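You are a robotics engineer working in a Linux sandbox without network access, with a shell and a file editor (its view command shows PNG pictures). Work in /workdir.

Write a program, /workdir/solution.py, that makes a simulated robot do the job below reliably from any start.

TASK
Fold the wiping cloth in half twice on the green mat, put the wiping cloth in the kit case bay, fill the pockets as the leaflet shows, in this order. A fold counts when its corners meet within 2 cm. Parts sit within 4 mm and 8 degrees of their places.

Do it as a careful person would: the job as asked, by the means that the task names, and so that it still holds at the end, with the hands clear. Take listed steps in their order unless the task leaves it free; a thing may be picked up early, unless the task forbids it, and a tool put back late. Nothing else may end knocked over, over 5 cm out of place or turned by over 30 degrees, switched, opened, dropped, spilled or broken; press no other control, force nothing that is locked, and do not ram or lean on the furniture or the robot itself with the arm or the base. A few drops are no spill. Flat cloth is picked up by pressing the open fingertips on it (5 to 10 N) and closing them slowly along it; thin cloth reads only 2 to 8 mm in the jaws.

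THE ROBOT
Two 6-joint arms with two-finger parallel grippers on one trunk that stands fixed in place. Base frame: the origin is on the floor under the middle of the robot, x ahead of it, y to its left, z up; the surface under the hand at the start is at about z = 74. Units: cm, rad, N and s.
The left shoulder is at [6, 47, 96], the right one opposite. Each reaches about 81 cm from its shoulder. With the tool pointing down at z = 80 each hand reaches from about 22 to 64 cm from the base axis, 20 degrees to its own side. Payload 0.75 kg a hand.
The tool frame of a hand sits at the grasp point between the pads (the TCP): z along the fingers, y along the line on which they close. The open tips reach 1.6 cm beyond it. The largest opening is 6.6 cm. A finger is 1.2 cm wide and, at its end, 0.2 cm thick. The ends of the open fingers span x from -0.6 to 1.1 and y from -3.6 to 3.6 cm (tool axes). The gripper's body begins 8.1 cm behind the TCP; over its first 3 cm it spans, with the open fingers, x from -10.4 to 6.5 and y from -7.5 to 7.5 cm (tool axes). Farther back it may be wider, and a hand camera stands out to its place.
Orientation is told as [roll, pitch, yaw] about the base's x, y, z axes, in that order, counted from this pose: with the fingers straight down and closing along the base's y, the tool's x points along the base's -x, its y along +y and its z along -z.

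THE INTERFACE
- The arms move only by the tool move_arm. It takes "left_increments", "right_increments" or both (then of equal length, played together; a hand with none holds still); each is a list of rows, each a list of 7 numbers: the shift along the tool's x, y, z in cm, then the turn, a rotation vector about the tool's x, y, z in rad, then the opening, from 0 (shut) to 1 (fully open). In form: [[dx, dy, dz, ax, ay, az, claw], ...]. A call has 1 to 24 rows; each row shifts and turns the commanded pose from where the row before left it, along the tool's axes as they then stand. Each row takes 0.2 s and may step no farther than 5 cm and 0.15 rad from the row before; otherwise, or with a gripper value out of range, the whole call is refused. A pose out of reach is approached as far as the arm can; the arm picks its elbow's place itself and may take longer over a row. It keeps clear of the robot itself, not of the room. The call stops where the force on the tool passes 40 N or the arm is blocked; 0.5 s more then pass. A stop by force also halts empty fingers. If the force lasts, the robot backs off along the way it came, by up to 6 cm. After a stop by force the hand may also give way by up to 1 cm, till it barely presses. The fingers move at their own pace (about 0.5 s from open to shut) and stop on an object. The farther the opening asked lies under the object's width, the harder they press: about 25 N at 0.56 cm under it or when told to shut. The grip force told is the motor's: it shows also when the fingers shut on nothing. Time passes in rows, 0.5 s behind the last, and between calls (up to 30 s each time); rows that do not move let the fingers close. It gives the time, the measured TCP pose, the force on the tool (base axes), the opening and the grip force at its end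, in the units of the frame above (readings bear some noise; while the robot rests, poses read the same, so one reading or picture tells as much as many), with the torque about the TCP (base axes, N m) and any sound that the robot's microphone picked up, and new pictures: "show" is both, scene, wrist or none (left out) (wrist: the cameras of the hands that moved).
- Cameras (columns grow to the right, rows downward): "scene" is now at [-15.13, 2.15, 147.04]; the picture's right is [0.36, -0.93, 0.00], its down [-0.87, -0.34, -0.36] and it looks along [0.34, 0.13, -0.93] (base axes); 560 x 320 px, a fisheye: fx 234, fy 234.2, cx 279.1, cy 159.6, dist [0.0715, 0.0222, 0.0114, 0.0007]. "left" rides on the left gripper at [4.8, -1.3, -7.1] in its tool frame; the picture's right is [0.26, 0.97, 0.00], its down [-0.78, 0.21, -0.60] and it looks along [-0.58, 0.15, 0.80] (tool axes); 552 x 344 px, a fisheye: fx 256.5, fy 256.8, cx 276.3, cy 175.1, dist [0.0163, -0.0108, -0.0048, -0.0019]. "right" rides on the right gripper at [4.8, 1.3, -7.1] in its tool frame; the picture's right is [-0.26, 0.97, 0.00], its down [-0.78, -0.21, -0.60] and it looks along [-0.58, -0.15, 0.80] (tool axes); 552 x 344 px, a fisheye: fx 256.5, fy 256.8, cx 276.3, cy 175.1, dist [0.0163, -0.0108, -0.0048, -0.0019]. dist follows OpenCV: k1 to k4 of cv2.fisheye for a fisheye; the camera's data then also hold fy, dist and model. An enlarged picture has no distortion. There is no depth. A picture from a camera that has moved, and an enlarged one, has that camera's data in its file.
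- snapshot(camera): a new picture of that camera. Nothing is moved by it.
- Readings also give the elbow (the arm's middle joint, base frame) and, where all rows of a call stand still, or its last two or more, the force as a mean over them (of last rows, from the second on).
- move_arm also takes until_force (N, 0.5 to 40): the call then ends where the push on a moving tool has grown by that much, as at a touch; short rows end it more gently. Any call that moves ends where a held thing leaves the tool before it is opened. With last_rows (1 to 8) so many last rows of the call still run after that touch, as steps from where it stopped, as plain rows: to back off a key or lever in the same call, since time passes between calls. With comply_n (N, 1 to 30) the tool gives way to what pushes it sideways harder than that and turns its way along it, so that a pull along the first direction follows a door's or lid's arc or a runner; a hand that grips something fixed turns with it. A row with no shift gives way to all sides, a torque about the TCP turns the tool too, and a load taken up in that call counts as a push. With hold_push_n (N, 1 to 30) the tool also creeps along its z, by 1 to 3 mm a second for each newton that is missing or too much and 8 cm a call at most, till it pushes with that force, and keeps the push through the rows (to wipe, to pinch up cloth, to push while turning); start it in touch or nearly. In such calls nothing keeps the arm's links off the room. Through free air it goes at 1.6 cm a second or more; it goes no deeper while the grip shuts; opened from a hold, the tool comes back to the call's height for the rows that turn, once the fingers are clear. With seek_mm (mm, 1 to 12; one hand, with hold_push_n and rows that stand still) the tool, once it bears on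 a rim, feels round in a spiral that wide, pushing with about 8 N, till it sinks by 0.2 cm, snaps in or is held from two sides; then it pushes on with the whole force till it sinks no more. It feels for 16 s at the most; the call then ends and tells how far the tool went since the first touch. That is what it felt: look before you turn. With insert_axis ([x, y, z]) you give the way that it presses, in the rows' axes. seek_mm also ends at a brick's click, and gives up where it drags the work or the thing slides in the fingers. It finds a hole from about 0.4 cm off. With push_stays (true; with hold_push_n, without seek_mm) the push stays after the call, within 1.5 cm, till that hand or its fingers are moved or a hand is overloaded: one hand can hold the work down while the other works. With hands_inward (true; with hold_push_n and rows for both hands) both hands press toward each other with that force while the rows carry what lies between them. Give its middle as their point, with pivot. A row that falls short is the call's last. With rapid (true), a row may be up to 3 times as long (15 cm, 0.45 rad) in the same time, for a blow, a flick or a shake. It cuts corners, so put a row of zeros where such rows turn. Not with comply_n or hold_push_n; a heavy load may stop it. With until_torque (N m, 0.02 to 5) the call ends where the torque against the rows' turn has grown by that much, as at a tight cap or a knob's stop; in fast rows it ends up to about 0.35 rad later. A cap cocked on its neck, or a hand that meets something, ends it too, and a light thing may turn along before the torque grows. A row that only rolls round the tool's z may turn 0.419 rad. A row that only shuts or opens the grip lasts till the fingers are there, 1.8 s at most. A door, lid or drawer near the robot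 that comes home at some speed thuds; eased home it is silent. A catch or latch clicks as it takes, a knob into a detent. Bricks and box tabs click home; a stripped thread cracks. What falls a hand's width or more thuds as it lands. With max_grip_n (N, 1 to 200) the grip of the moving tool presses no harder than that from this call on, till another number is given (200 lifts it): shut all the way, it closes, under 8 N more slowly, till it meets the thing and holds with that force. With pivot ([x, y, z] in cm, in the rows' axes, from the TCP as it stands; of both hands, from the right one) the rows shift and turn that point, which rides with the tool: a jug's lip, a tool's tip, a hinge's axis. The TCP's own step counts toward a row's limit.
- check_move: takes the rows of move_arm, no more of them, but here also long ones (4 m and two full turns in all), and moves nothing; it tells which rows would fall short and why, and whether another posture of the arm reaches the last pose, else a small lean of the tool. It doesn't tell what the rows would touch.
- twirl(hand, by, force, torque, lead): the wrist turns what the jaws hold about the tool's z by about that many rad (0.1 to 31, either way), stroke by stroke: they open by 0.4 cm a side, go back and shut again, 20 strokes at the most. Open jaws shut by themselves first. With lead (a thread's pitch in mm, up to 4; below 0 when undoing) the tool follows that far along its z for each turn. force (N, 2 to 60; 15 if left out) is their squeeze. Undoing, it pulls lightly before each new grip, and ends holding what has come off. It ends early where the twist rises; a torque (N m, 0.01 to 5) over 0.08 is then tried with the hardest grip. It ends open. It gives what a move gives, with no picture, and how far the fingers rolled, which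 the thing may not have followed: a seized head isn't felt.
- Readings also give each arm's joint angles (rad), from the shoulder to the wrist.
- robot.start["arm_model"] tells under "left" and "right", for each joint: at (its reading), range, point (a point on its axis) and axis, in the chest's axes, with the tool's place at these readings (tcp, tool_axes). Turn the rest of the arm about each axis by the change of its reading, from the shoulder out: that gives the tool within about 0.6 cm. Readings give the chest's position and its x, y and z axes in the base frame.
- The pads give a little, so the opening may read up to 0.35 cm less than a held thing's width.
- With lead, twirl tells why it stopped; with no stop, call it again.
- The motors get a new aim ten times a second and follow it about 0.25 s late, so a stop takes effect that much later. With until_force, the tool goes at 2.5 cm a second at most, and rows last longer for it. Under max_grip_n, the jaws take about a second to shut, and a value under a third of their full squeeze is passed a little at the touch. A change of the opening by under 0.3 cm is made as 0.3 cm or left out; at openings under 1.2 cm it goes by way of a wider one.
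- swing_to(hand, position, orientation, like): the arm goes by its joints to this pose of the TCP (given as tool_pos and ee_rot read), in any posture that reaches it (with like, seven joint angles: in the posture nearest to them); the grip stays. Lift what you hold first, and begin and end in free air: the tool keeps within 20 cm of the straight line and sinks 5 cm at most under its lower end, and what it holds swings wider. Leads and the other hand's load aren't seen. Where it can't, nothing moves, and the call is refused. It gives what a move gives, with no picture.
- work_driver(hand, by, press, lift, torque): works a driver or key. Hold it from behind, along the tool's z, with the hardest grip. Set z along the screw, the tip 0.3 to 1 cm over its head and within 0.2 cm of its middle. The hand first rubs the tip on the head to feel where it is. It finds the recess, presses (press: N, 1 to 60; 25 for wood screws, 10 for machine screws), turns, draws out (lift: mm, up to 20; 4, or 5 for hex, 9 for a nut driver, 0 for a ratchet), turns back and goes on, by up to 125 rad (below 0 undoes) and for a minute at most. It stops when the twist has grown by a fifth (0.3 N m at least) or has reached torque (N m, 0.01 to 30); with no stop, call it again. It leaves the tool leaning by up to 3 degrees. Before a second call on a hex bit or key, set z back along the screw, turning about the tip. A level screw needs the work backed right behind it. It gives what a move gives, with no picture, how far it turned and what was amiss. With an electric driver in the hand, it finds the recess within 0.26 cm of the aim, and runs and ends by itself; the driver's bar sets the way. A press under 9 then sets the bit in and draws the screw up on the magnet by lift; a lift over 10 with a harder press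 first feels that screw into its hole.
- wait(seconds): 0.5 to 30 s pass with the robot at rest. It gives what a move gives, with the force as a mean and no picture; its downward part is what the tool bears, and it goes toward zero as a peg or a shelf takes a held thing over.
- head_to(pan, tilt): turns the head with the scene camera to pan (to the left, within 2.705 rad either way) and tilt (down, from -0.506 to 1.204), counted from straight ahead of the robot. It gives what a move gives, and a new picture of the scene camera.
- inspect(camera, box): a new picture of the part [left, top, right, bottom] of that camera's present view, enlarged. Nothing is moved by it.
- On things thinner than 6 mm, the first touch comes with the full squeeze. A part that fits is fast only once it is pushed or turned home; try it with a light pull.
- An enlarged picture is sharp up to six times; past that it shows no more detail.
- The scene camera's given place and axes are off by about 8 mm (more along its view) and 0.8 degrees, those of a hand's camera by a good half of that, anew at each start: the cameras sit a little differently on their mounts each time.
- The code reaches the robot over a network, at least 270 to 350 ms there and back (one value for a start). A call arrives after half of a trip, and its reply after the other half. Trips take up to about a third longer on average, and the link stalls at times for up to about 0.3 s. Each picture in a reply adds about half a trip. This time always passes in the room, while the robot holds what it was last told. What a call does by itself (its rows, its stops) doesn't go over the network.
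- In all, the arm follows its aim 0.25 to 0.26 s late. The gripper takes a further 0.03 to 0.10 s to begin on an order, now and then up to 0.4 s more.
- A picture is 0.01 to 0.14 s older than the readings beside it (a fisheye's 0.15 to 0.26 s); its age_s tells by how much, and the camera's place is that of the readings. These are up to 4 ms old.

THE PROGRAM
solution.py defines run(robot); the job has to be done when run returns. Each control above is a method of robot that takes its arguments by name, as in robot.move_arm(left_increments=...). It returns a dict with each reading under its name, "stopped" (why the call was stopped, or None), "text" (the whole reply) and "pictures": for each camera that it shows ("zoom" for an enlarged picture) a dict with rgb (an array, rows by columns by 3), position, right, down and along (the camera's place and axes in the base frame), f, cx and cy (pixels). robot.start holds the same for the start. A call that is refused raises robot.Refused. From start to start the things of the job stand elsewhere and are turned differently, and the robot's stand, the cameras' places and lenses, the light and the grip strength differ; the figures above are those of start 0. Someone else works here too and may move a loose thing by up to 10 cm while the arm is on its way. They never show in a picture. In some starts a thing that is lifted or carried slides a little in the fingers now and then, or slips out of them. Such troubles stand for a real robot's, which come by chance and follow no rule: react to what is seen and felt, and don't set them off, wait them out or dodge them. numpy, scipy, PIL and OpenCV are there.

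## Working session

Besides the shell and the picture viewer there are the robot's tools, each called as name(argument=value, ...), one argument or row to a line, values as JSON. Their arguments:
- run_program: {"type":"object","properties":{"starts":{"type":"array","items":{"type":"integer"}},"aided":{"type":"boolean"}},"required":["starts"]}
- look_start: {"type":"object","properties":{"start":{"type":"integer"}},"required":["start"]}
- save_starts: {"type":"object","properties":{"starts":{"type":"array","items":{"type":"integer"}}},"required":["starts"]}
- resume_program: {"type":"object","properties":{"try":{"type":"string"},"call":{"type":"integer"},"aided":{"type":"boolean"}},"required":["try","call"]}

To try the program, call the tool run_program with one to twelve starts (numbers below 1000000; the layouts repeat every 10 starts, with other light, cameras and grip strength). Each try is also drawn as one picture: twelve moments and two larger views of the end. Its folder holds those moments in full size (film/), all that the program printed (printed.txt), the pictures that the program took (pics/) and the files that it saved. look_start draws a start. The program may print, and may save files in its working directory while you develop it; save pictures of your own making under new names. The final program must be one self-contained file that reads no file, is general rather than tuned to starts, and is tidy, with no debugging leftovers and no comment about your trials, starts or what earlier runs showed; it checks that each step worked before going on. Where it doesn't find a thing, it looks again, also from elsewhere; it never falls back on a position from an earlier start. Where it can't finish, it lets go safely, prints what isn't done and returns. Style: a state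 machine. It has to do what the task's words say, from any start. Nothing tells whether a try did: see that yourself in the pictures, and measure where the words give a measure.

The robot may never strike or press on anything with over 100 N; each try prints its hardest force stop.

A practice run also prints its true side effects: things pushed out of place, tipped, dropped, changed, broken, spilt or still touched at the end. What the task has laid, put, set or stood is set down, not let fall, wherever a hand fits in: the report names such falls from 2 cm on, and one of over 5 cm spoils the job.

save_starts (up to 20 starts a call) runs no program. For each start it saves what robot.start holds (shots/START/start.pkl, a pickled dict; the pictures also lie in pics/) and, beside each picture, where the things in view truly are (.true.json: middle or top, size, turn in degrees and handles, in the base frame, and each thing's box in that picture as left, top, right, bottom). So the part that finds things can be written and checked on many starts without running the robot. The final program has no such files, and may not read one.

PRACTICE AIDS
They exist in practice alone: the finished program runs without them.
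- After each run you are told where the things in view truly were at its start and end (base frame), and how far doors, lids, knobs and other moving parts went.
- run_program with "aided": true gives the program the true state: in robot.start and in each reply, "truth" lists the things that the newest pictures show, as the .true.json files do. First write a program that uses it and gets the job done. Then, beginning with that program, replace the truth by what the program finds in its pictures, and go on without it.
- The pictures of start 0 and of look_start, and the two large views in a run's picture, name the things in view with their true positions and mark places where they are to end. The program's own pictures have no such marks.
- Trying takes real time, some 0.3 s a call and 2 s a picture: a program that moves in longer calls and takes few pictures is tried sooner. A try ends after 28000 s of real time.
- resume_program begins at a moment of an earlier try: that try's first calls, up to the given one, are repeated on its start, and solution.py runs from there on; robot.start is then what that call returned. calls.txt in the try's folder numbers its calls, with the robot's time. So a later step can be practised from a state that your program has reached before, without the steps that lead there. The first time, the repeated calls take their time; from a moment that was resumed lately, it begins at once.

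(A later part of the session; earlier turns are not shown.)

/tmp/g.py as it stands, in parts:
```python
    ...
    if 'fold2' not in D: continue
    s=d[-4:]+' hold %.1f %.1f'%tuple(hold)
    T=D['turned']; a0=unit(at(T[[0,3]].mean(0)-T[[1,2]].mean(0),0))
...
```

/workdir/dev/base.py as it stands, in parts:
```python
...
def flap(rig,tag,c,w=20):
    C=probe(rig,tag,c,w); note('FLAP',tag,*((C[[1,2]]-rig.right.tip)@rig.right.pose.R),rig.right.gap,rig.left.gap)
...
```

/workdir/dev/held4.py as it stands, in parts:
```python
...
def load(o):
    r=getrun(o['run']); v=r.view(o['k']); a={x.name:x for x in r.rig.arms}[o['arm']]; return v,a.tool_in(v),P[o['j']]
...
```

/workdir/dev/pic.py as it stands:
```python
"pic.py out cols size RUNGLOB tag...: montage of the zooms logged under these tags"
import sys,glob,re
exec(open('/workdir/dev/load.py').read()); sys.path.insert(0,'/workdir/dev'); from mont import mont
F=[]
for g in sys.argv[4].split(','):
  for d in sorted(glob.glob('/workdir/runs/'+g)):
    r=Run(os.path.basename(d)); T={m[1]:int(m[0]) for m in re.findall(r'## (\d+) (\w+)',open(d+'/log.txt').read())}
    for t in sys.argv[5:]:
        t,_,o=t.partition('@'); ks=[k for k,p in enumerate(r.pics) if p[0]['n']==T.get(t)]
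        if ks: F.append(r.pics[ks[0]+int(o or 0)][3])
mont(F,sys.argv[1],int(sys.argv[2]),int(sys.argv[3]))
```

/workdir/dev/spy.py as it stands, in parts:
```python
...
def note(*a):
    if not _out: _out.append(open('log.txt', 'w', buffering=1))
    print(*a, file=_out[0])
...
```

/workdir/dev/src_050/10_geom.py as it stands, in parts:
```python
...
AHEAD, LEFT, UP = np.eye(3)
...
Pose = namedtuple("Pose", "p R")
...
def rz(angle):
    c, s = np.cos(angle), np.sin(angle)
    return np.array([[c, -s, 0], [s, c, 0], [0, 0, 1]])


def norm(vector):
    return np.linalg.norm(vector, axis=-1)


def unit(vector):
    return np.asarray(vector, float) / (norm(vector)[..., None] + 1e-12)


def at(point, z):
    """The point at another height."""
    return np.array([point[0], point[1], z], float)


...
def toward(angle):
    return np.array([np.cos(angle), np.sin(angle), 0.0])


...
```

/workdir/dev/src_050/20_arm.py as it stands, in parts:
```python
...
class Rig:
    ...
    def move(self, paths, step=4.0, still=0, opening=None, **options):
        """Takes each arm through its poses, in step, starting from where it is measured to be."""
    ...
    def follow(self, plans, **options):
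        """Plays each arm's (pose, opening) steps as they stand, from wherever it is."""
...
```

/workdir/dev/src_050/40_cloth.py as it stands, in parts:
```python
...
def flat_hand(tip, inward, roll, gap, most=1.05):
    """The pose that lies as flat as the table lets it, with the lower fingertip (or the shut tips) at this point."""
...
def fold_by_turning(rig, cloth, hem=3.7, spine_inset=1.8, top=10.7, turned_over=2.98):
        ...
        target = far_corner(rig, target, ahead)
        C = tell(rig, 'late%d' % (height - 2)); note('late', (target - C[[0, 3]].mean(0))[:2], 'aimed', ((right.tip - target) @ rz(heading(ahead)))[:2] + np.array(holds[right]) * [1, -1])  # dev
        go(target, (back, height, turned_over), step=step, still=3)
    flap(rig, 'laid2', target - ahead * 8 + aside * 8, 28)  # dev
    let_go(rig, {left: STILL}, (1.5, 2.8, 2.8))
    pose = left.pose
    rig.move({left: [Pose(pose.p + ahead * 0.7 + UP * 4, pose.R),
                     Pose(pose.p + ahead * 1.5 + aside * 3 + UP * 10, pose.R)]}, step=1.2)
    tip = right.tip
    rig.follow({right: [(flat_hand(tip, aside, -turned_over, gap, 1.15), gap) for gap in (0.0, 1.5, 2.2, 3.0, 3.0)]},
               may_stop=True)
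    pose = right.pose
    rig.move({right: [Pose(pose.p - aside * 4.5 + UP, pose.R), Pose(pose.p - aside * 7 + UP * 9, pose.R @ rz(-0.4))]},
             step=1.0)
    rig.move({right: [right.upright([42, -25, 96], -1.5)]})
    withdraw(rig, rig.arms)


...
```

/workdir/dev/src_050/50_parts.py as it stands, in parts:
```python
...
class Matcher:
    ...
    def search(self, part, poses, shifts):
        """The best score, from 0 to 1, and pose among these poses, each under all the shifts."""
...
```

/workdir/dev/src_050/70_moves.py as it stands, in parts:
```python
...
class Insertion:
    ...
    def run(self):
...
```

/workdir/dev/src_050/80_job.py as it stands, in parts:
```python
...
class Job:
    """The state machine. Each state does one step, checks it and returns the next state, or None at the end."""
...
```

View /workdir/view/a.png

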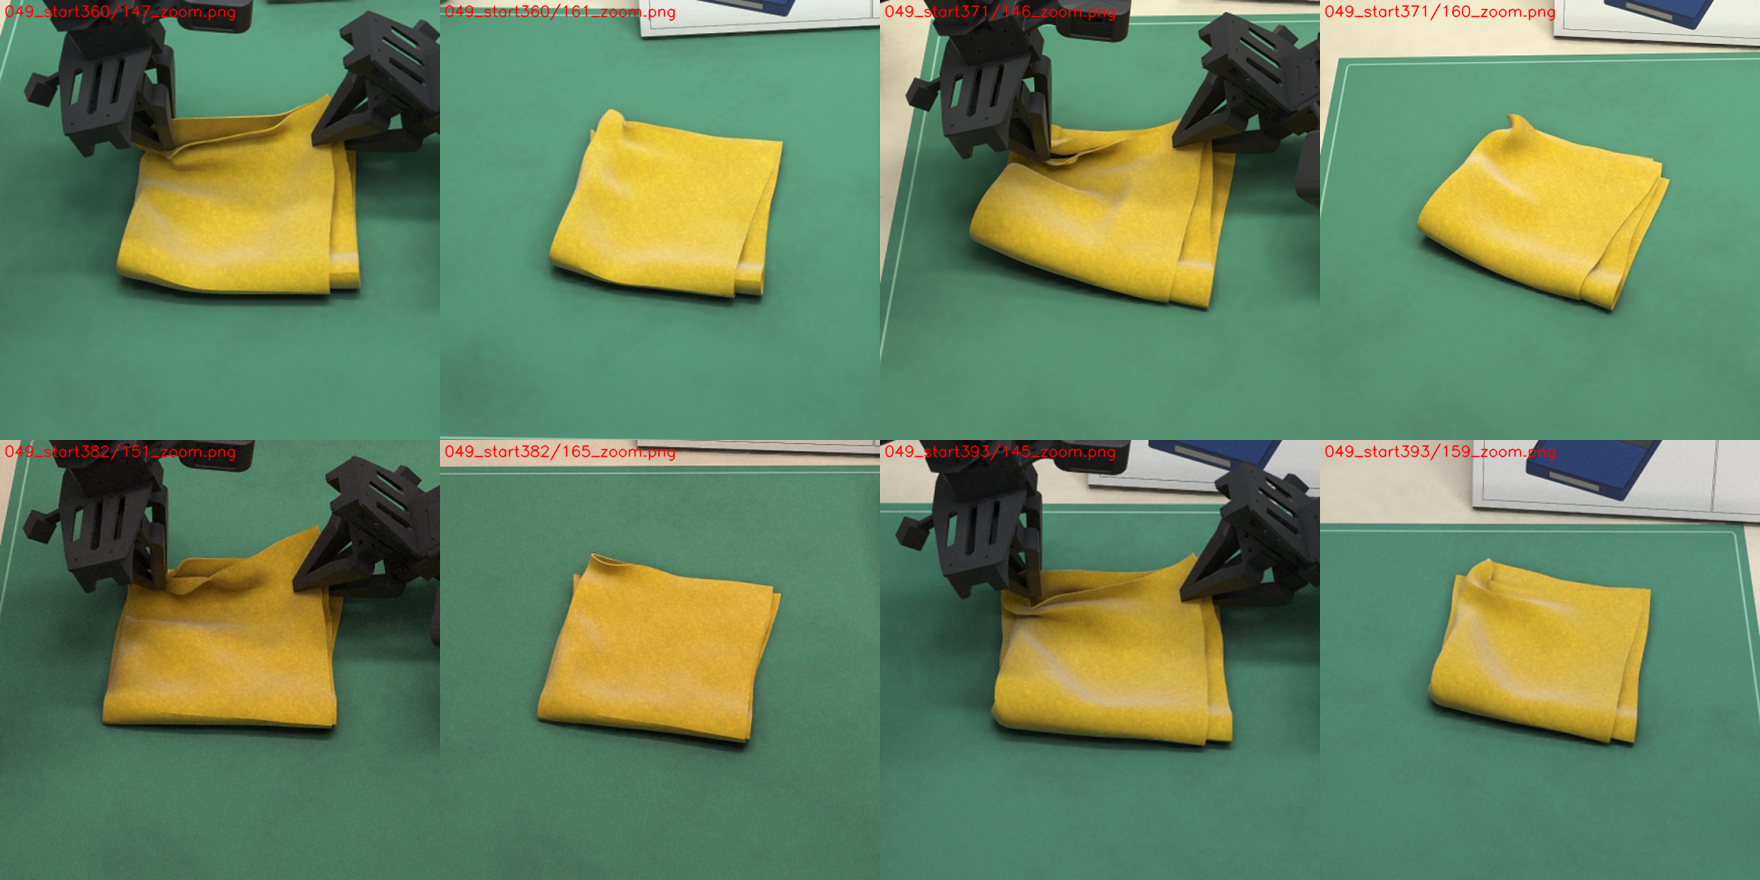

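```bash
cd /workdir; python3 - <<'E'
p='src/40_cloth.py'; s=open(p).read()
s=s.replace("""    tip = right.tip
    rig.follow({right: [(flat_hand(tip, aside, -turned_over, gap, 1.15), gap) for gap in (0.0, 1.5, 2.2, 3.0, 3.0)]},
               may_stop=True)
    pose = right.pose
    rig.move({right: [Pose(pose.p - aside * 4.5 + UP, pose.R), Pose(pose.p - aside * 7 + UP * 9, pose.R @ rz(-0.4))]},
             step=1.0)
""","""    flap(rig, 'rel1', target - ahead * 8 + aside * 8, 28); note('tip', right.tip, right.force)  # dev
    tip = right.tip
    rig.follow({right: [(flat_hand(tip, aside, -turned_over, gap, 1.15), gap) for gap in (0.0, 1.5, 2.2, 3.0, 3.0)]},
               may_stop=True)
    flap(rig, 'rel2', target - ahead * 8 + aside * 8, 28); note('tip', right.tip, right.force)  # dev
    pose = right.pose
    rig.move({right: [Pose(pose.p - aside * 4.5 + UP, pose.R)]}, step=1.0)
    flap(rig, 'rel3', target - ahead * 8 + aside * 6, 28); note('tip', right.tip, right.force)  # dev
    rig.move({right: [Pose(pose.p - aside * 7 + UP * 9, pose.R @ rz(-0.4))]}, step=1.0)
    flap(rig, 'rel4', target - ahead * 8 + aside * 6, 28); note('tip', right.tip, right.force)  # dev
""")
open(p,'w').write(s)
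E
cat > dev/c0.py <<'E'
def main(robot):
    Job.choose_part=None
    Job(robot).run()
E
sed -i "s/hold=\[float(x) for x in re.findall(r'(-?\\\\d+\\\\.\\\\d+)',l)\]/hold=[float(x) for x in re.findall(r'(-?\\\\d+\\\\.\\\\d+)',l)][:2]/" /tmp/g.py; sed -i "s/s=d\[-4:\]+' hold %.1f %.1f'%tuple(hold)/s=d[-4:]+' hold '+str(np.round(hold,1) if len(hold) else '')/" /tmp/g.py; python3 /tmp/g.py 049 | tail -7; dev/build.sh dev/base.py dev/c0.py
```

```text
t360 hold [3.3 3.1] |la1 -2.2 -1.0 |la0 -0.5 -1.4 |la2 -0.3 -1.3 y-0.0 z4.2 |fo2  0.2  0.5 y-4.7 z0.3 |twd  0.2  0.4 |un3  0.3  0.5 |sh3  0.3  0.4 |li3  0.3  0.3 |bay  0.5  0.3
t371 hold [2.2 3.6] |la1 -3.4 -0.6 |la0 -1.8 -1.1 |la2 -0.2 -1.3 y-0.3 z3.8 |fo2 -0.4  0.1 y-5.8 z0.4 |twd -0.3  0.1 |un3 -0.3  0.1 |sh3 -0.3  0.1 |li3 -0.4 -0.0 |bay -0.8  0.1
t382 hold [3.6 3.2] |la1 -3.0 -0.9 |la0 -0.9 -0.7 |la2 -1.3 -0.7 y 0.1 z4.3 |fo2 -0.2  0.7 y-4.2 z0.2 |twd -0.2  0.7 |un3 -0.2  0.7 |sh3 -0.3  0.7 |li3 -0.3  0.6 |bay -0.4  0.6
t393 hold [3.8 2.9] |la1 -2.4 -1.0 |la0 -1.2 -1.1 |la2 -1.1 -1.3 y 0.1 z3.5 |fo2 -0.5  0.1 y-5.0 z0.6 |twd -0.6 -0.0 |un3 -0.6 -0.0 |sh3 -0.6 -0.0 |li3 -0.7 -0.1 |bay -1.0  0.0
t404 hold [2.2 3.6] |la1 -2.0 -0.3 |la0 -0.3 -0.4 |la2 -0.2 -0.6 y 0.0 z4.0 |fo2  0.6  0.5 y-4.2 z0.3 |twd  0.5  0.4 |un3  0.6  0.4 |sh3  0.6  0.4 |li3  0.6  0.3 |bay  0.6  0.2
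built
Traceback (most recent call last):
  File "/tmp/g.py", line 23, in <module>
    if t in('laid2','rel1','rel2','rel3','rel4','fold2'): s+=' y%4.1f z%3.1f'%(C[[0,3],1].mean()-D['late0'][[0,3],1].mean(),v[2])
                                                                                                 ~^^^^^^^^^
KeyError: 'late0'
```

run_program(
  starts=[1010,1014,1005,1001],
  aided=true,
)

```text
start 1010: the program ran to its end; ended at 315 s after 180 calls; force stops 0; side effects: none; picture: runs/051_start1010/film.png
truly, at the start (base frame, cm): wiping cloth middle [48.6, 9.9, 74.1], its own corners [[30.6, 25.3, 74.1], [33.3, -6.9, 74.1], [65.5, -4.9, 74.1], [62.9, 27.3, 74.1]], 100% lying open; green mat top [48.5, 10.0, 74.0], turned -90.0 degrees; kit case bay top [52.5, -25.8, 74.4], turned 86.0 degrees; kit case middle [46.6, -25.3, 76.0], turned 86.0 degrees; air duster can middle [72.6, 31.2, 78.8], turned -16.0 degrees; swab tube middle [32.3, 37.9, 78.2], turned -21.0 degrees; solvent bottle middle [58.7, 54.7, 78.2], turned -72.0 degrees; grease stick middle [49.1, 57.6, 77.7], turned 135.0 degrees; wipes box middle [37.7, 56.0, 76.9], turned -66.0 degrees; ferrule cleaner middle [59.5, 42.1, 78.0], turned 2.0 degrees; eye loupe middle [31.7, 58.3, 76.5], turned 137.0 degrees; dust cap pot middle [51.2, 33.6, 76.5], turned 147.0 degrees
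truly, at the end (base frame, cm): wiping cloth middle [51.7, -26.7, 75.1], its own corners [[58.6, -19.2, 74.5], [59.0, -19.0, 75.0], [59.8, -18.2, 74.6], [58.9, -19.7, 74.6]], 28% lying open; green mat top [48.5, 10.0, 74.0], turned -90.0 degrees; kit case bay top [52.5, -25.8, 74.4], turned 86.0 degrees; kit case middle [46.6, -25.3, 76.0], turned 86.0 degrees; air duster can middle [72.6, 31.2, 78.8], turned -16.0 degrees; swab tube middle [32.3, 37.9, 78.2], turned -21.0 degrees; solvent bottle middle [58.7, 54.7, 78.2], turned -72.0 degrees; grease stick middle [49.1, 57.6, 77.7], turned 135.0 degrees; wipes box middle [37.7, 56.0, 76.9], turned -66.0 degrees; ferrule cleaner middle [59.5, 42.1, 78.0], turned 2.0 degrees; eye loupe middle [31.7, 58.3, 76.5], turned 137.0 degrees; dust cap pot middle [51.2, 33.6, 76.5], turned 147.0 degrees; black coax jumper middle [34.1, -49.0, 74.3]; black coax plug middle [42.7, -51.4, 74.7], turned 85.0 degrees; aerial board middle [40.0, -75.0, 76.1], turned -90.0 degrees; black coax plug middle [42.7, -46.6, 74.7], turned 86.0 degrees
Not done: seat the air duster can; seat the swab tube; seat the solvent bottle; seat the grease stick; seat the wipes box; seat the ferrule cleaner; seat the eye loupe; seat the dust cap pot

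start 1014: the program ran to its end; ended at 322 s after 181 calls; force stops 0; side effects: none; picture: runs/051_start1014/film.png
truly, at the start (base frame, cm): wiping cloth middle [47.5, 5.6, 74.1], its own corners [[28.6, 19.7, 74.1], [33.4, -12.2, 74.1], [65.4, -8.0, 74.4], [60.6, 23.9, 74.1]], 100% lying open; green mat top [43.5, 5.0, 74.0], turned -90.0 degrees; kit case bay top [45.4, -33.8, 74.4], turned 98.0 degrees; kit case middle [39.5, -34.6, 76.0], turned 98.0 degrees; air duster can middle [30.9, 41.7, 78.8], turned 116.0 degrees; swab tube middle [68.8, 23.4, 78.2], turned -51.0 degrees; solvent bottle middle [59.4, 37.6, 78.2], turned 132.0 degrees; grease stick middle [23.5, 36.2, 77.7], turned 58.0 degrees; wipes box middle [29.0, 33.7, 76.9], turned -107.0 degrees; ferrule cleaner middle [35.6, 28.7, 78.0], turned -95.0 degrees; eye loupe middle [44.8, 30.7, 76.5], turned 34.0 degrees; dust cap pot middle [52.9, 41.4, 76.5], turned 78.0 degrees
truly, at the end (base frame, cm): wiping cloth middle [44.1, -34.1, 75.0], its own corners [[50.5, -25.1, 74.5], [51.0, -26.5, 75.1], [50.9, -24.9, 75.0], [50.8, -26.2, 74.6]], 27% lying open; green mat top [43.5, 5.0, 74.0], turned -90.0 degrees; kit case bay top [45.4, -33.8, 74.4], turned 98.0 degrees; kit case middle [39.6, -34.6, 76.0], turned 98.0 degrees; air duster can middle [30.9, 41.7, 78.8], turned 116.0 degrees; swab tube middle [68.8, 23.4, 78.2], turned -51.0 degrees; solvent bottle middle [59.4, 37.6, 78.2], turned 132.0 degrees; grease stick middle [23.5, 36.2, 77.7], turned 58.0 degrees; wipes box middle [29.0, 33.7, 76.9], turned -107.0 degrees; ferrule cleaner middle [35.6, 28.7, 78.0], turned -95.0 degrees; eye loupe middle [44.8, 30.7, 76.5], turned 34.0 degrees; dust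 cap pot middle [52.9, 41.4, 76.5], turned 78.0 degrees; black coax jumper middle [29.1, -54.0, 74.3]; black coax plug middle [37.7, -56.4, 74.7], turned 85.0 degrees; black coax plug middle [37.7, -51.6, 74.7], turned 86.0 degrees; yellow coax plug middle [45.3, -56.4, 74.7], turned -91.0 degrees
Not done: seat the air duster can; seat the swab tube; seat the solvent bottle; seat the grease stick; seat the wipes box; seat the ferrule cleaner; seat the eye loupe; seat the dust cap pot

start 1005: the program ran to its end; ended at 328 s after 181 calls; force stops 0; side effects: none; picture: runs/051_start1005/film.png
truly, at the start (base frame, cm): wiping cloth middle [51.0, 3.8, 74.1], its own corners [[34.1, 20.3, 74.1], [34.7, -12.0, 74.1], [67.0, -12.1, 74.1], [66.5, 20.2, 74.1]], 100% lying open; green mat top [48.5, 0.0, 74.0], turned -90.0 degrees; kit case bay top [45.5, -30.7, 74.4], turned -175.0 degrees; kit case middle [46.0, -36.6, 76.0], turned -175.0 degrees; air duster can middle [63.5, 35.5, 78.8], turned 47.0 degrees; swab tube middle [46.2, 27.2, 78.2], turned -122.0 degrees; solvent bottle middle [68.9, 28.1, 78.2], turned 156.0 degrees; grease stick middle [70.5, 36.6, 77.7], turned -84.0 degrees; wipes box middle [50.7, 36.4, 76.9], turned 174.0 degrees; ferrule cleaner middle [32.8, 40.3, 78.0], turned -67.0 degrees; eye loupe middle [73.7, 21.3, 76.5], turned -116.0 degrees; dust cap pot middle [35.2, 29.7, 76.5], turned 148.0 degrees
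truly, at the end (base frame, cm): wiping cloth middle [44.3, -30.2, 75.1], its own corners [[51.7, -21.6, 74.5], [51.6, -23.1, 75.2], [51.5, -21.4, 74.8], [51.4, -23.2, 74.7]], 26% lying open; green mat top [48.5, 0.0, 74.0], turned -90.0 degrees; kit case bay top [45.5, -30.7, 74.4], turned -175.0 degrees; kit case middle [46.0, -36.6, 76.0], turned -175.0 degrees; air duster can middle [63.5, 35.5, 78.8], turned 47.0 degrees; swab tube middle [46.2, 27.2, 78.2], turned -122.0 degrees; solvent bottle middle [68.9, 28.1, 78.2], turned 156.0 degrees; grease stick middle [70.5, 36.6, 77.7], turned -84.0 degrees; wipes box middle [50.7, 36.4, 76.9], turned 174.0 degrees; ferrule cleaner middle [32.8, 40.3, 78.0], turned -67.0 degrees; eye loupe middle [73.7, 21.3, 76.5], turned -116.0 degrees; dust cap pot middle [35.2, 29.7, 76.5], turned 148.0 degrees; black coax jumper middle [34.1, -59.0, 74.3]; black coax plug middle [42.7, -56.6, 74.7], turned 86.0 degrees; yellow coax plug middle [50.3, -61.4, 74.7], turned -91.0 degrees; yellow coax plug middle [50.3, -56.6, 74.7], turned -93.0 degrees
Not done: seat the air duster can; seat the swab tube; seat the solvent bottle; seat the grease stick; seat the wipes box; seat the ferrule cleaner; seat the eye loupe; seat the dust cap pot

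start 1001: the program ran to its end; ended at 323 s after 180 calls; force stops 0; side effects: none; picture: runs/051_start1001/film.png
truly, at the start (base frame, cm): wiping cloth middle [48.6, -0.1, 74.1], its own corners [[30.6, 15.3, 74.1], [33.2, -16.9, 74.1], [65.5, -14.9, 74.1], [62.9, 17.3, 74.1]], 100% lying open; green mat top [48.5, 0.0, 74.0], turned -90.0 degrees; kit case bay top [41.4, -34.6, 74.4], turned -110.0 degrees; kit case middle [46.9, -36.6, 76.0], turned -110.0 degrees; air duster can middle [58.2, 45.7, 78.8], turned 67.0 degrees; swab tube middle [27.6, 26.1, 78.2], turned 11.0 degrees; solvent bottle middle [38.5, 38.1, 78.2], turned -166.0 degrees; grease stick middle [49.1, 36.4, 77.7], turned -159.0 degrees; wipes box middle [48.0, 29.0, 76.9], turned 17.0 degrees; ferrule cleaner middle [68.4, 27.1, 78.0], turned -70.0 degrees; eye loupe middle [55.3, 38.1, 76.5], turned -148.0 degrees; dust cap pot middle [63.0, 27.1, 76.5], turned -57.0 degrees
truly, at the end (base frame, cm): wiping cloth middle [40.4, -35.7, 75.0], its own corners [[50.1, -31.7, 74.5], [49.9, -31.2, 74.7], [50.6, -31.6, 74.6], [49.6, -32.8, 74.7]], 27% lying open; green mat top [48.5, 0.0, 74.0], turned -90.0 degrees; kit case bay top [41.4, -34.6, 74.4], turned -110.0 degrees; kit case middle [46.9, -36.6, 76.0], turned -110.0 degrees; air duster can middle [58.2, 45.7, 78.8], turned 67.0 degrees; swab tube middle [27.6, 26.1, 78.2], turned 11.0 degrees; solvent bottle middle [38.5, 38.1, 78.2], turned -166.0 degrees; grease stick middle [49.1, 36.4, 77.7], turned -159.0 degrees; wipes box middle [48.0, 29.0, 76.9], turned 17.0 degrees; ferrule cleaner middle [68.4, 27.1, 78.0], turned -70.0 degrees; eye loupe middle [55.3, 38.1, 76.5], turned -148.0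 degrees; dust cap pot middle [63.0, 27.1, 76.5], turned -57.0 degrees; black coax jumper middle [34.1, -59.0, 74.3]; black coax plug middle [42.7, -61.4, 74.7], turned 85.0 degrees; black coax plug middle [42.7, -56.6, 74.7], turned 86.0 degrees; yellow coax plug middle [50.3, -61.4, 74.7], turned -91.0 degrees
Not done: seat the air duster can; seat the swab tube; seat the solvent bottle; seat the grease stick; seat the wipes box; seat the ferrule cleaner; seat the eye loupe; seat the dust cap pot
```

```bash
cd /workdir; python3 /tmp/g.py 051; python3 dev/pairs.py '051*'; for s in 1010 1014 1005 1001; do grep -E "^tip|FLAP|^late|MOUTH" runs/051_start$s/log.txt | cut -c1-150; echo; done; python3 dev/pic.py view/a.png 6 320 '051_start1*' laid2 rel1 rel2 rel3 rel4 fold2
```

```text
1001 hold [3.4 3.4] |la1 -2.0 -1.7 |la0 -0.2 -1.9 |la2 -0.4 -2.0 y 0.2 z4.1 |re1 -0.1 -1.9 y 0.0 z3.8 |re2  0.6 -1.3 y 0.0 z2.9 |re3  0.3 -1.2 y-4.7 z2.5 |re4  0.4 -0.6 y-4.8 z0.8 |fo2  0.2 -0.7 y-4.8 z0.8 |twd  0.2 -0.6 |un3  0.2 -0.7 |sh3  0.2 -0.7 |li3  0.2 -0.7 |bay  0.9  0.1
1005 hold [2.8 3.5] |la1 -1.2 -0.9 |la0  0.6 -0.9 |la2  0.3 -1.0 y 0.0 z4.2 |re1  0.6 -0.5 y 0.0 z3.7 |re2  0.5 -0.5 y 0.0 z3.5 |re3  0.7  0.2 y-4.6 z2.4 |re4  0.6  0.7 y-4.6 z0.2 |fo2  0.8  0.5 y-4.6 z0.2 |twd  0.8  0.5 |un3  0.8  0.6 |sh3  0.7  0.6 |li3  0.4  0.5 |bay  0.1  0.0
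1010 hold [2.5 4.2] |la1 -1.1 -0.6 |la0  0.4 -0.7 |la2  0.3 -0.7 y 0.0 z4.8 |re1  0.4 -0.6 y 0.0 z4.6 |re2 -0.4 -0.9 y 0.0 z4.4 |re3  0.6  0.4 y-2.2 z1.7 |re4  0.7  0.6 y-2.2 z0.3 |fo2  0.8  0.5 y-2.2 z0.3 |twd  0.9  0.5 |un3  0.8  0.5 |sh3  0.9  0.5 |li3  1.0  0.5 |bay  0.9  0.6
1014 hold [2.7 3.7] |la1 -2.1 -1.1 |la0 -0.4 -1.2 |la2 -0.5 -1.3 y 0.0 z3.9 |re1 -0.2 -1.2 y-0.1 z3.8 |re2 -0.5 -0.7 y-0.1 z2.9 |re3 -0.0 -0.7 y-4.9 z2.6 |re4  0.2 -0.1 y-4.9 z0.4 |fo2  0.2 -0.2 y-4.9 z0.4 |twd  0.0 -0.1 |un3  0.0 -0.1 |sh3  0.1 -0.1 |li3  0.0 -0.1 |bay -0.1  0.3
1001 |turned -1.0  0.2 -0.8 -0.0 |fold2 -1.0  0.1 -1.2  2.1  0.2 -0.7  2.7 |bay -1.2 -0.1 -0.2  0.8  0.9  0.1  1.6
1005 |turned -0.7  0.2 -0.6  0.5 |fold2 -0.7  0.3  0.7  0.4  0.8  0.5  1.6 |bay -1.5 -0.6  1.7  0.2  0.1  0.0  1.8
1010 |turned -0.7  0.4 -0.5  0.7 |fold2 -0.5  0.4  0.6  0.9  0.8  0.5  1.6 |bay -0.5  0.3  0.9  0.7  0.9  0.6  1.7
1014 |turned -1.0  0.3 -1.2  0.4 |fold2 -1.0  0.4  0.8  0.6  0.2 -0.2  1.1 |bay -1.1  0.2  1.6  0.0 -0.1  0.3  1.6
3-0 (ahead,out) 2-1 (ahead,out) off (ahead,out) max
fold1    [-0.8   0.22 -0.58  0.45] [0.21 0.09 0.19 0.27]
turned   [-0.84  0.28 -0.76  0.41] [0.15 0.11 0.27 0.28]
fold2    [-0.81  0.3   0.19  0.97  0.48  0.06  1.73] [0.21 0.11 0.83 0.66 0.31 0.51 0.58]
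twisted  [-0.82  0.27  0.27  1.02  0.47  0.08  1.81] [0.25 0.11 0.92 0.64 0.37 0.47 0.6 ]
bay      [-1.08 -0.04  1.    0.44  0.48  0.26  1.7 ] [0.38 0.36 0.74 0.34 0.44 0.21 0.08]
MOUTH [2.6 3.7 1.6]
FLAP shut [ 2.72 -0.6  -3.28] [ 3.09 -0.45 -4.13] 0.22 0.0
FLAP lift2 [ 2.64 -0.64 -3.08] [ 2.99 -0.52 -4.16] 0.22 0.27
late [ 0.39 -0.82] aimed [-5.85  1.42]
late [ 0.04 -0.76] aimed [-1.36  0.  ]
late [ 0.14 -0.86] aimed [0.02 0.1 ]
FLAP laid2 [ 2.64 -0.39 -2.82] [ 2.49  0.54 -4.11] 0.22 0.27
FLAP rel1 [ 2.71 -0.14 -3.03] [ 2.47  0.61 -4.09] 0.22 2.77
tip [51.79  6.77 76.54] [-3.9 -3.3  2.2]
FLAP rel2 [ 1.95  0.54 -3.12] [ 2.16  0.81 -3.89] 2.95 2.77
tip [51.48  7.51 77.09] [2.3 2.2 0.2]
FLAP rel3 [ 2.88  1.91 -1.21] [ 3.18  2.28 -1.93] 2.95 2.77
tip [50.79  2.99 76.44] [ 5.5  4.5 -3.4]
FLAP rel4 [-3.    9.79  6.46] [-3.05 10.74  5.82] 2.95 2.77
tip [51.36  0.55 86.43] [ 6.4  4.2 -2.4]

MOUTH [2.6 2.9 2.1]
FLAP shut [ 2.16 -0.58 -3.24] [ 3.14 -0.63 -3.85] 0.23 0.0
FLAP lift2 [ 2.   -0.64 -3.19] [ 2.99 -0.16 -3.91] 0.23 0.38
late [0.58 0.04] aimed [-5.14  0.96]
late [0.42 0.  ] aimed [-1.63  0.3 ]
late [0.28 0.11] aimed [0.24 0.13]
FLAP laid2 [ 1.56  0.08 -2.89] [ 1.83  0.55 -3.56] 0.23 0.38
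FLAP rel1 [ 1.59  0.05 -2.82] [ 1.87  0.52 -3.63] 0.23 2.77
tip [52.73  1.8  75.82] [-1.9 -1.8  2.4]
FLAP rel2 [ 1.35  1.51 -3.03] [ 1.62  2.01 -3.67] 2.99 2.77
tip [52.5   2.5  76.41] [3.7 2.8 0.1]
FLAP rel3 [ 1.16  1.63 -3.39] [ 1.44  1.99 -4.  ] 2.99 2.77
tip [52.09 -2.04 75.92] [ 6.1  3.4 -2.4]
FLAP rel4 [-4.02  8.9   4.7 ] [-3.88  9.7   4.18] 2.99 2.77
tip [52.39 -4.57 85.36] [ 4.   3.3 -3.3]

MOUTH [2.3 5.3 1.7]
FLAP shut [ 3.58 -0.5  -2.63] [ 3.97 -0.31 -3.25] 0.24 0.0
FLAP lift2 [ 3.39 -0.84 -2.45] [ 3.79 -0.92 -3.12] 0.24 0.38
late [ 0.71 -0.72] aimed [-5.14  1.21]
late [ 0.66 -0.82] aimed [-1.6   0.17]
late [ 0.56 -1.02] aimed [0.18 0.3 ]
FLAP laid2 [ 2.5  -0.91 -2.13] [ 2.52 -0.41 -3.02] 0.24 0.41
FLAP rel1 [ 2.75 -0.22 -2.28] [ 2.56  0.32 -3.11] 0.24 2.81
tip [53.22  0.63 75.84] [-4.6 -3.   2.3]
FLAP rel2 [ 2.28  1.01 -2.53] [ 2.57  1.71 -2.93] 3.05 2.81
tip [53.1   1.54 76.88] [-0.2  0.7  1.3]
FLAP rel3 [ 2.31  1.61 -2.97] [ 2.75  2.05 -3.32] 3.02 2.81
tip [52.46 -3.07 75.95] [ 6.4  4.1 -2.7]
FLAP rel4 [-3.99  9.57  5.15] [-3.8  10.4   4.96] 3.05 2.81
tip [53.27 -5.33 85.97] [ 6.3  3.7 -2.3]

MOUTH [2.  5.5 1.8]
FLAP shut [ 2.84 -0.72 -2.69] [ 3.44 -0.42 -2.98] 0.23 0.0
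FLAP lift2 [ 2.82 -0.65 -2.52] [ 3.42 -0.24 -3.  ] 0.23 0.35
late [-0.    0.24] aimed [-4.66  0.59]
late [-0.05  0.38] aimed [-1.47  0.26]
late [0.05 0.78] aimed [0.21 0.01]
FLAP laid2 [ 2.7  -0.53 -2.63] [ 2.94  0.34 -3.13] 0.23 0.35
FLAP rel1 [ 2.87 -0.2  -2.74] [ 3.    0.72 -3.18] 0.23 2.77
tip [51.75  1.29 75.93] [-4.7 -2.9  2.1]
FLAP rel2 [ 3.82  1.66 -2.59] [ 3.12  2.62 -3.42] 3.0 2.77
tip [51.6   2.02 76.65] [3.4 2.6 1. ]
FLAP rel3 [ 3.96  1.61 -2.56] [ 1.92  2.07 -3.91] 3.0 2.77
tip [51.34 -2.67 76.01] [ 7.   4.6 -3.2]
FLAP rel4 [-1.32  9.09  4.52] [-3.82  9.81  3.84] 3.0 2.77
tip [51.98 -4.98 85.13] [ 4.7  3.  -2.6]
```

View /workdir/view/a.png

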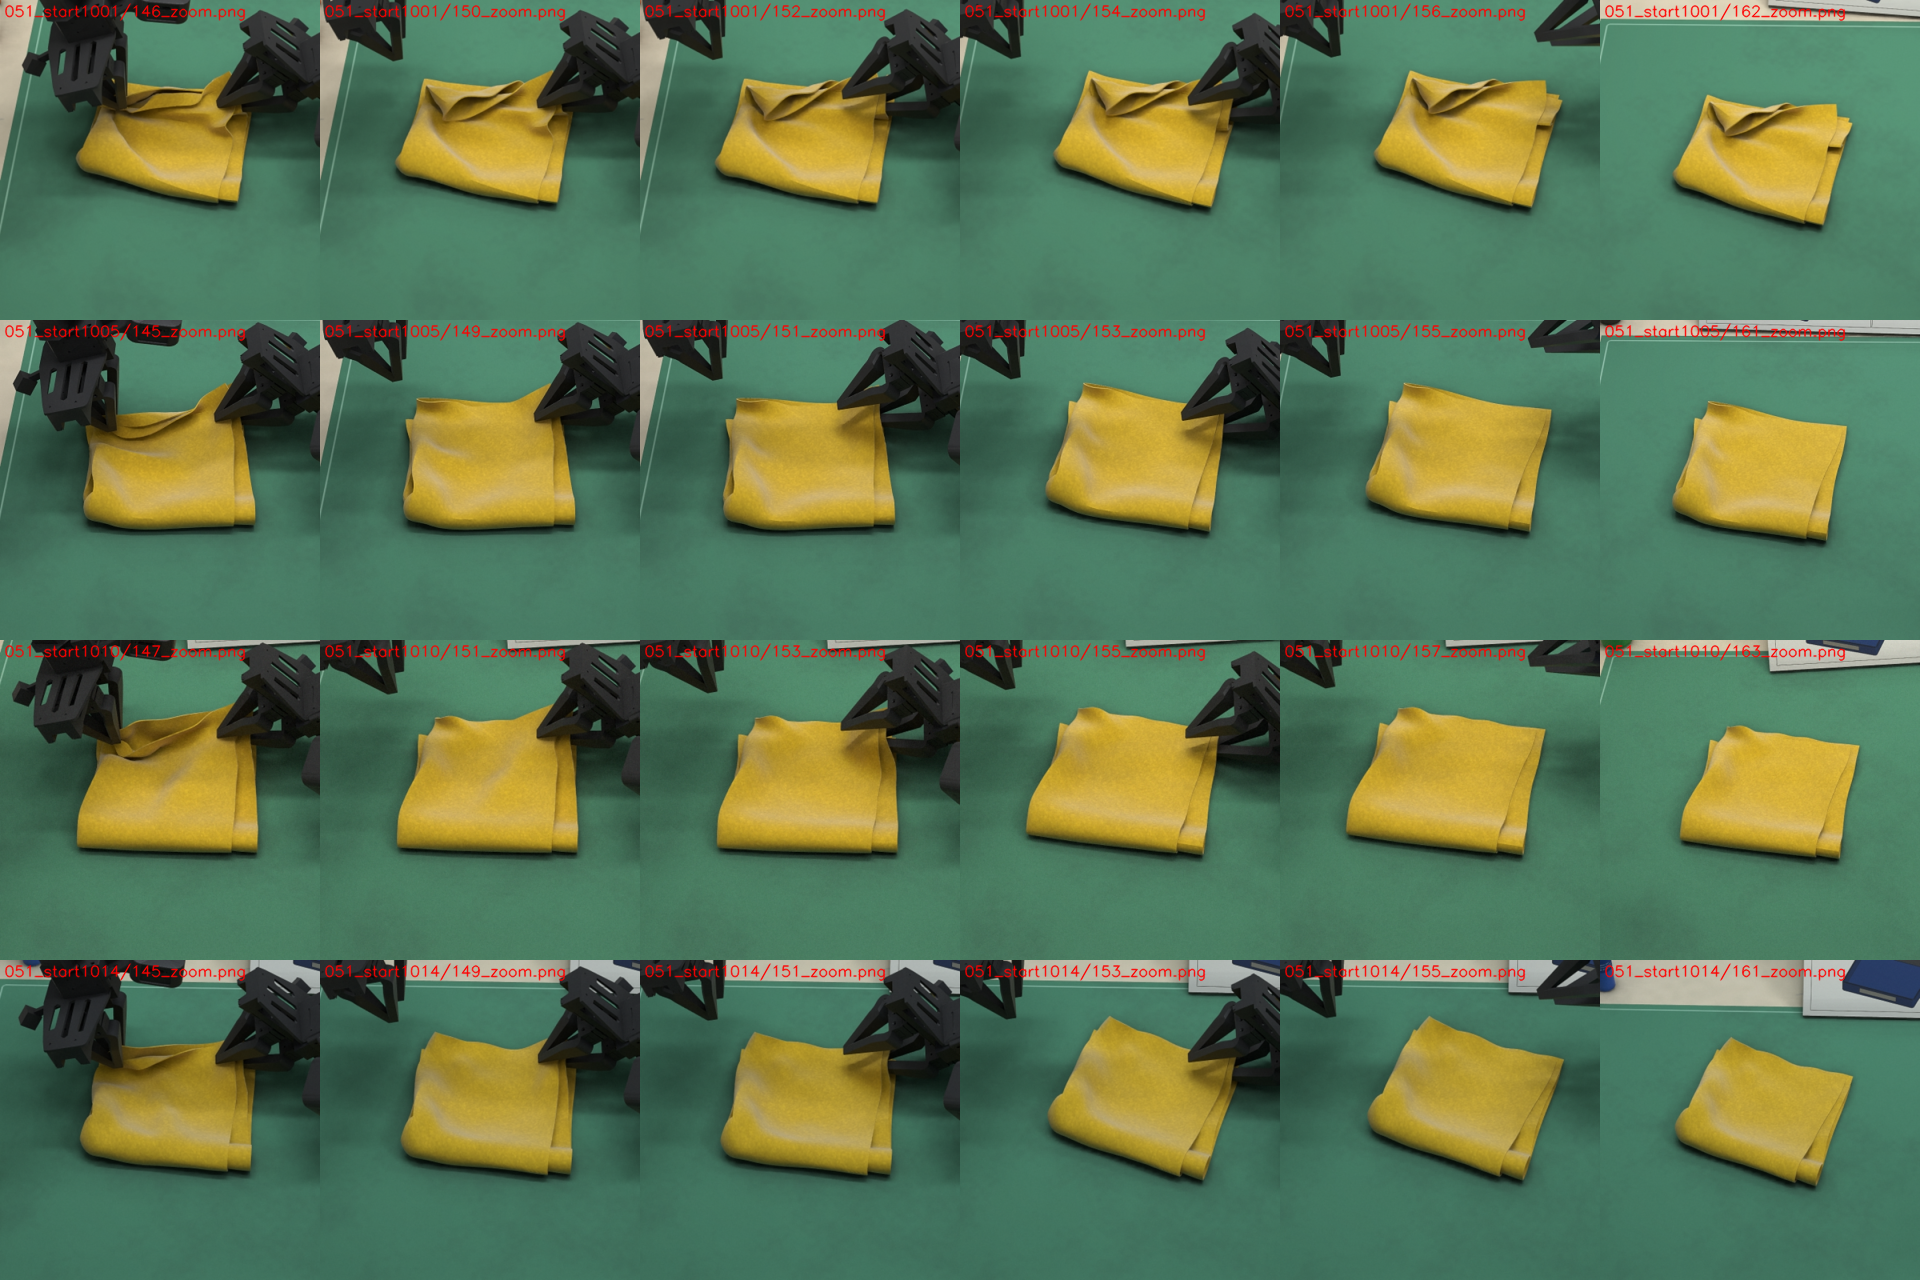

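```bash
cd /workdir; uptime; for r in 049 050 051; do grep -h wall runs/${r}_*/log.txt | tr '\n' ' ' | cut -c1-400; echo; done; for d in runs/051_*; do stat -c '%y %n' $d/start.pkl $d/cal.pkl $d/log.pkl $d/film.png | cut -c12-19,36-; done; for d in runs/050_*; do echo $(stat -c '%y' $d/start.pkl $d/log.pkl | cut -c12-19) $d; done; ps aux --sort=-%cpu | head -5 | cut -c1-200
```

```text
 13:44:18 up 19:57,  0 users,  load average: 0.07, 0.03, 0.00
wall 6353.7255873680115 wall 7956.985860586166 wall 5187.943062067032 wall 3889.339899778366 wall 3873.8550975322723 wall 1773.7632493972778 wall 4076.554023504257 wall 4387.909096240997 wall 5115.791203737259 wall 4427.530435323715 wall 4713.11957192421 wall 4860.310360908508 

wall 3867.0556621551514 wall 4168.574950933456 wall 4134.4583332538605 wall 4632.864143848419 wall 4191.605166912079 wall 4227.296268701553 wall 4346.3240711688995 wall 1586.566706418991 wall 4442.42860865593 wall 4451.685445070267 wall 4115.482715129852 wall 3837.749316215515 

wall 1829.7108354568481 wall 1908.9940614700317 wall 1746.6113345623016 wall 1720.4949986934662 

13:11:26 runs/051_start1001/start.pkl
13:12:35 runs/051_start1001/cal.pkl
13:41:55 runs/051_start1001/log.pkl
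00:00:00 runs/051_start1001/film.png
13:11:25 runs/051_start1005/start.pkl
13:12:35 runs/051_start1005/cal.pkl
13:43:14 runs/051_start1005/log.pkl
00:00:00 runs/051_start1005/film.png
13:11:26 runs/051_start1010/start.pkl
13:12:41 runs/051_start1010/cal.pkl
13:40:32 runs/051_start1010/log.pkl
00:00:00 runs/051_start1010/film.png
13:11:25 runs/051_start1014/start.pkl
13:12:35 runs/051_start1014/cal.pkl
13:40:05 runs/051_start1014/log.pkl
00:00:00 runs/051_start1014/film.png
11:43:52 12:48:19 runs/050_start1000
11:43:02 12:52:31 runs/050_start1001
11:43:48 12:52:42 runs/050_start1002
11:42:59 13:00:12 runs/050_start1003
11:43:54 12:53:46 runs/050_start1004
11:43:01 12:53:29 runs/050_start1005
11:42:58 12:55:24 runs/050_start1006
11:43:58 12:10:25 runs/050_start1007
11:43:02 12:57:04 runs/050_start1008
11:42:58 12:57:10 runs/050_start1009
11:43:57 12:52:33 runs/050_start1010
11:43:54 12:47:52 runs/050_start1014
USER       PID %CPU %MEM    VSZ   RSS TTY      STAT START   TIME COMMAND
root     28536  0.5  0.0      0     0 ?        I    11:20   0:51 [kdamond.0]
root         1  0.5  0.3  69136 16036 ?        S<Ll Dec24   6:08 /process_api --firecracker-init --addr 0.0.0.0:2024 --max-ws-buffer-size 32768 --block-local-connections --log-vsock-port 5002 --contro
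root     29469  0.0  0.0      0     0 ?        I    12:19   0:01 [kworker/0:0-events]
```

```bash
cd /workdir; cat > /tmp/h.py <<'E'
exec(open('/workdir/dev/load.py').read())
import ast
for run in sys.argv[1:]:
  for d in sorted(glob.glob('/workdir/runs/%s*'%run),key=lambda d:int(d.split('start')[1])):
    L=open(d+'/log.txt').read().split('\n'); D={}; Y={}
    for i,l in enumerate(L):
        m=re.match(r'## (\d+) (\S+) (\[\[.*?\]\]) (\S+) (\S+)',l)
        if m: D[m[2]]=np.array(ast.literal_eval(m[3]))
        if m and m[2] in('fold2','twisted'): Y[m[2]]=float(re.search(r'yaw (\S+)',L[i+1])[1]) if 'yaw' in L[i+1] else 0
    if 'in3' not in D: continue
    s=d[-4:]
    for t in ('twisted','shut3','lift3','rim3','half3','in3','bay'):
        if t not in D: continue
        C=D[t]
        if t in('twisted','under3','shut3','lift3'): a=toward(Y.get('twisted',0)+np.pi/2)
        else: a=-unit(at(D['in3'].mean(0)-D['rim3'].mean(0),0))
        v=(C-C[0])@a
        s+=' |%s %4.1f %4.1f %4.1f'%(t[:3],v[3],v[2],v[1])
    print(s,'max %.1f'%norm(C[:,None]-C[None]).max())
E
python3 /tmp/h.py 049 051; python3 - <<'E'
import pickle,numpy as np
L=pickle.load(open('/workdir/runs/051_start1010/log.pkl','rb'))
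import collections
T=collections.defaultdict(list)
for e in L: T[e['name']].append(e['wall'])
for k,v in T.items(): print(k,len(v),round(sum(v)),np.round(np.median(v),1))
print([(e['n'],round(e['wall'])) for e in L if e['wall']>20])
E
sed -n 1,60p src/30_mat.py | grep -n -i -E "MAT|class|def " | head; grep -n "^[A-Z_, ]* = " src/10_geom.py
```

```text
t360 |twi -0.9  0.2 -0.7 |shu -0.9  0.3 -0.6 |lif -1.0  0.2 -0.7 |rim -0.9  0.5 -0.4 |hal  0.3  1.4  1.1 |in3 -1.0  0.6 -0.7 |bay -1.0  0.6 -0.7 max 1.7
t371 |twi -1.8 -0.4 -2.0 |shu -1.9 -0.5 -2.0 |lif -1.8 -0.4 -2.2 |rim -2.4 -0.9 -3.0 |hal  0.1  1.0 -0.8 |in3 -2.0 -0.8 -2.8 |bay -1.9 -0.8 -2.7 max 3.0
t382 |twi  0.5 -0.1  0.3 |shu  0.5 -0.2  0.3 |lif  0.4 -0.2  0.2 |rim  0.7 -0.2 -0.1 |hal  0.9  0.8  0.8 |in3  0.4 -0.2 -0.3 |bay  0.5 -0.1 -0.2 max 3.1
t393 |twi -0.5 -0.6 -1.0 |shu -0.5 -0.6 -1.0 |lif -0.5 -0.6 -1.2 |rim -0.5 -0.7 -1.6 |hal  1.2  1.3  0.1 |in3 -0.1 -0.4 -1.8 |bay -0.1 -0.3 -1.8 max 1.9
t404 |twi -1.4  0.6 -0.9 |shu -1.4  0.7 -0.9 |lif -1.3  0.7 -0.8 |rim -1.5  0.7 -0.8 |hal  0.1  1.3  0.8 |in3 -1.4  0.6 -0.9 |bay -1.4  0.6 -0.8 max 2.1
t426 |twi -0.8  0.2 -0.8 |shu -0.8  0.1 -0.9 |lif -0.8  0.2 -1.0 |rim -0.8  0.2 -1.0 |hal -0.6  0.3 -0.2 |in3 -1.0  0.1 -1.7 |bay -0.9  0.2 -1.6 max 1.8
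t437 |twi -0.8 -0.0 -1.0 |shu -1.0 -0.1 -1.0 |lif -0.9 -0.0 -1.0 |rim -1.0  0.1 -0.9 |hal  0.4  1.4  0.4 |in3 -1.0  0.2 -1.3 |bay -1.0  0.2 -1.3 max 1.6
t448 |twi  1.0 -0.5  0.6 |shu  1.0 -0.3  0.6 |lif  0.7 -0.4  0.4 |rim  1.0 -0.3  0.4 |hal  0.9  0.4  1.0 |in3  0.5 -0.6  0.0 |bay  0.5 -0.4  0.1 max 3.5
t459 |twi -0.5  0.5  0.1 |shu -0.5  0.5  0.1 |lif -0.5  0.6  0.1 |rim -0.5  0.7 -0.0 |hal -0.3  0.8 -0.2 |in3 -0.4  0.9 -0.2 |bay -0.4  1.0 -0.0 max 1.7
t464 |twi -1.3 -0.0 -1.4 |shu -1.4 -0.1 -1.5 |lif -1.3 -0.1 -1.7 |rim -1.4 -0.1 -1.7 |hal -0.9 -0.1 -0.4 |in3 -1.4 -0.5 -2.1 |bay -1.3 -0.5 -2.0 max 2.1
t476 |twi -0.8 -0.6 -1.5 |shu -0.9 -0.7 -1.5 |lif -0.9 -0.6 -1.5 |rim -0.6 -0.9 -1.7 |hal -0.0  0.0 -1.1 |in3 -1.0 -1.1 -2.2 |bay -1.0 -1.1 -2.3 max 2.4
1001 |twi -1.1 -1.0  0.3 |shu -1.0 -0.9  0.4 |lif -1.0 -0.9  0.3 |rim -1.1 -0.5  0.8 |hal -0.9 -0.1  0.2 |in3 -1.1  0.3  0.4 |bay -1.2  0.3  0.4 max 1.6
1005 |twi -0.6  0.9  0.1 |shu -0.6  0.8  0.1 |lif -0.9  0.7 -0.7 |rim -1.3  0.3 -1.1 |hal -1.1 -0.0 -0.7 |in3 -1.6  0.1 -1.6 |bay -1.5  0.2 -1.5 max 1.8
1010 |twi -0.6  0.9  0.3 |shu -0.6  0.9  0.3 |lif -0.5  1.0  0.4 |rim -0.5  1.0  0.5 |hal  0.4  1.3  1.2 |in3 -0.6  1.0  0.1 |bay -0.5  1.1  0.2 max 1.7
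1014 |twi -1.1 -0.1 -1.0 |shu -1.1  0.1 -0.9 |lif -1.2  0.1 -1.2 |rim -1.2  0.1 -1.5 |hal -0.6 -0.0 -0.2 |in3 -1.2 -0.0 -1.8 |bay -1.1  0.2 -1.4 max 1.6
move_arm 122 1554 11.2
head_to 4 19 4.5
inspect 42 143 3.3
snapshot 12 28 2.1
[(33, 41), (38, 48), (52, 40), (64, 22), (81, 25), (84, 24), (93, 20), (95, 24), (105, 20), (106, 28), (109, 32), (111, 33), (142, 52), (160, 21), (162, 27), (164, 21), (168, 32), (170, 21), (172, 23)]
5:def shares(view):
10:def greenness(view):
15:def yellow_mask(view):
20:def blue_mask(view):
25:def largest(mask):
30:def pixels_of(mask):
34:def polygon_edges(corners, count):
43:def rectangle(centre, yaw, length, width):
48:def level_grid(centre, yaw, length, width, step):
55:def trace_edges(view, image, hidden, points, tangents, reach, least):
12:TABLE = 74.0
13:MAT_SIDE = 44.0
14:AHEAD, LEFT, UP = np.eye(3)
15:STILL = np.zeros(3)
16:TOOL_DOWN = np.diag([-1.0, 1.0, -1.0])
17:FULL_GAP, FLAT_OPENING = 6.6, 4.4
18:TIP = 1.6
19:SAFE_HEIGHT = TABLE + 12.0
20:HEAD_TILT = 0.8
21:TAKING_ROOM, LEAVING_ROOM = 2.2, 1.2
```

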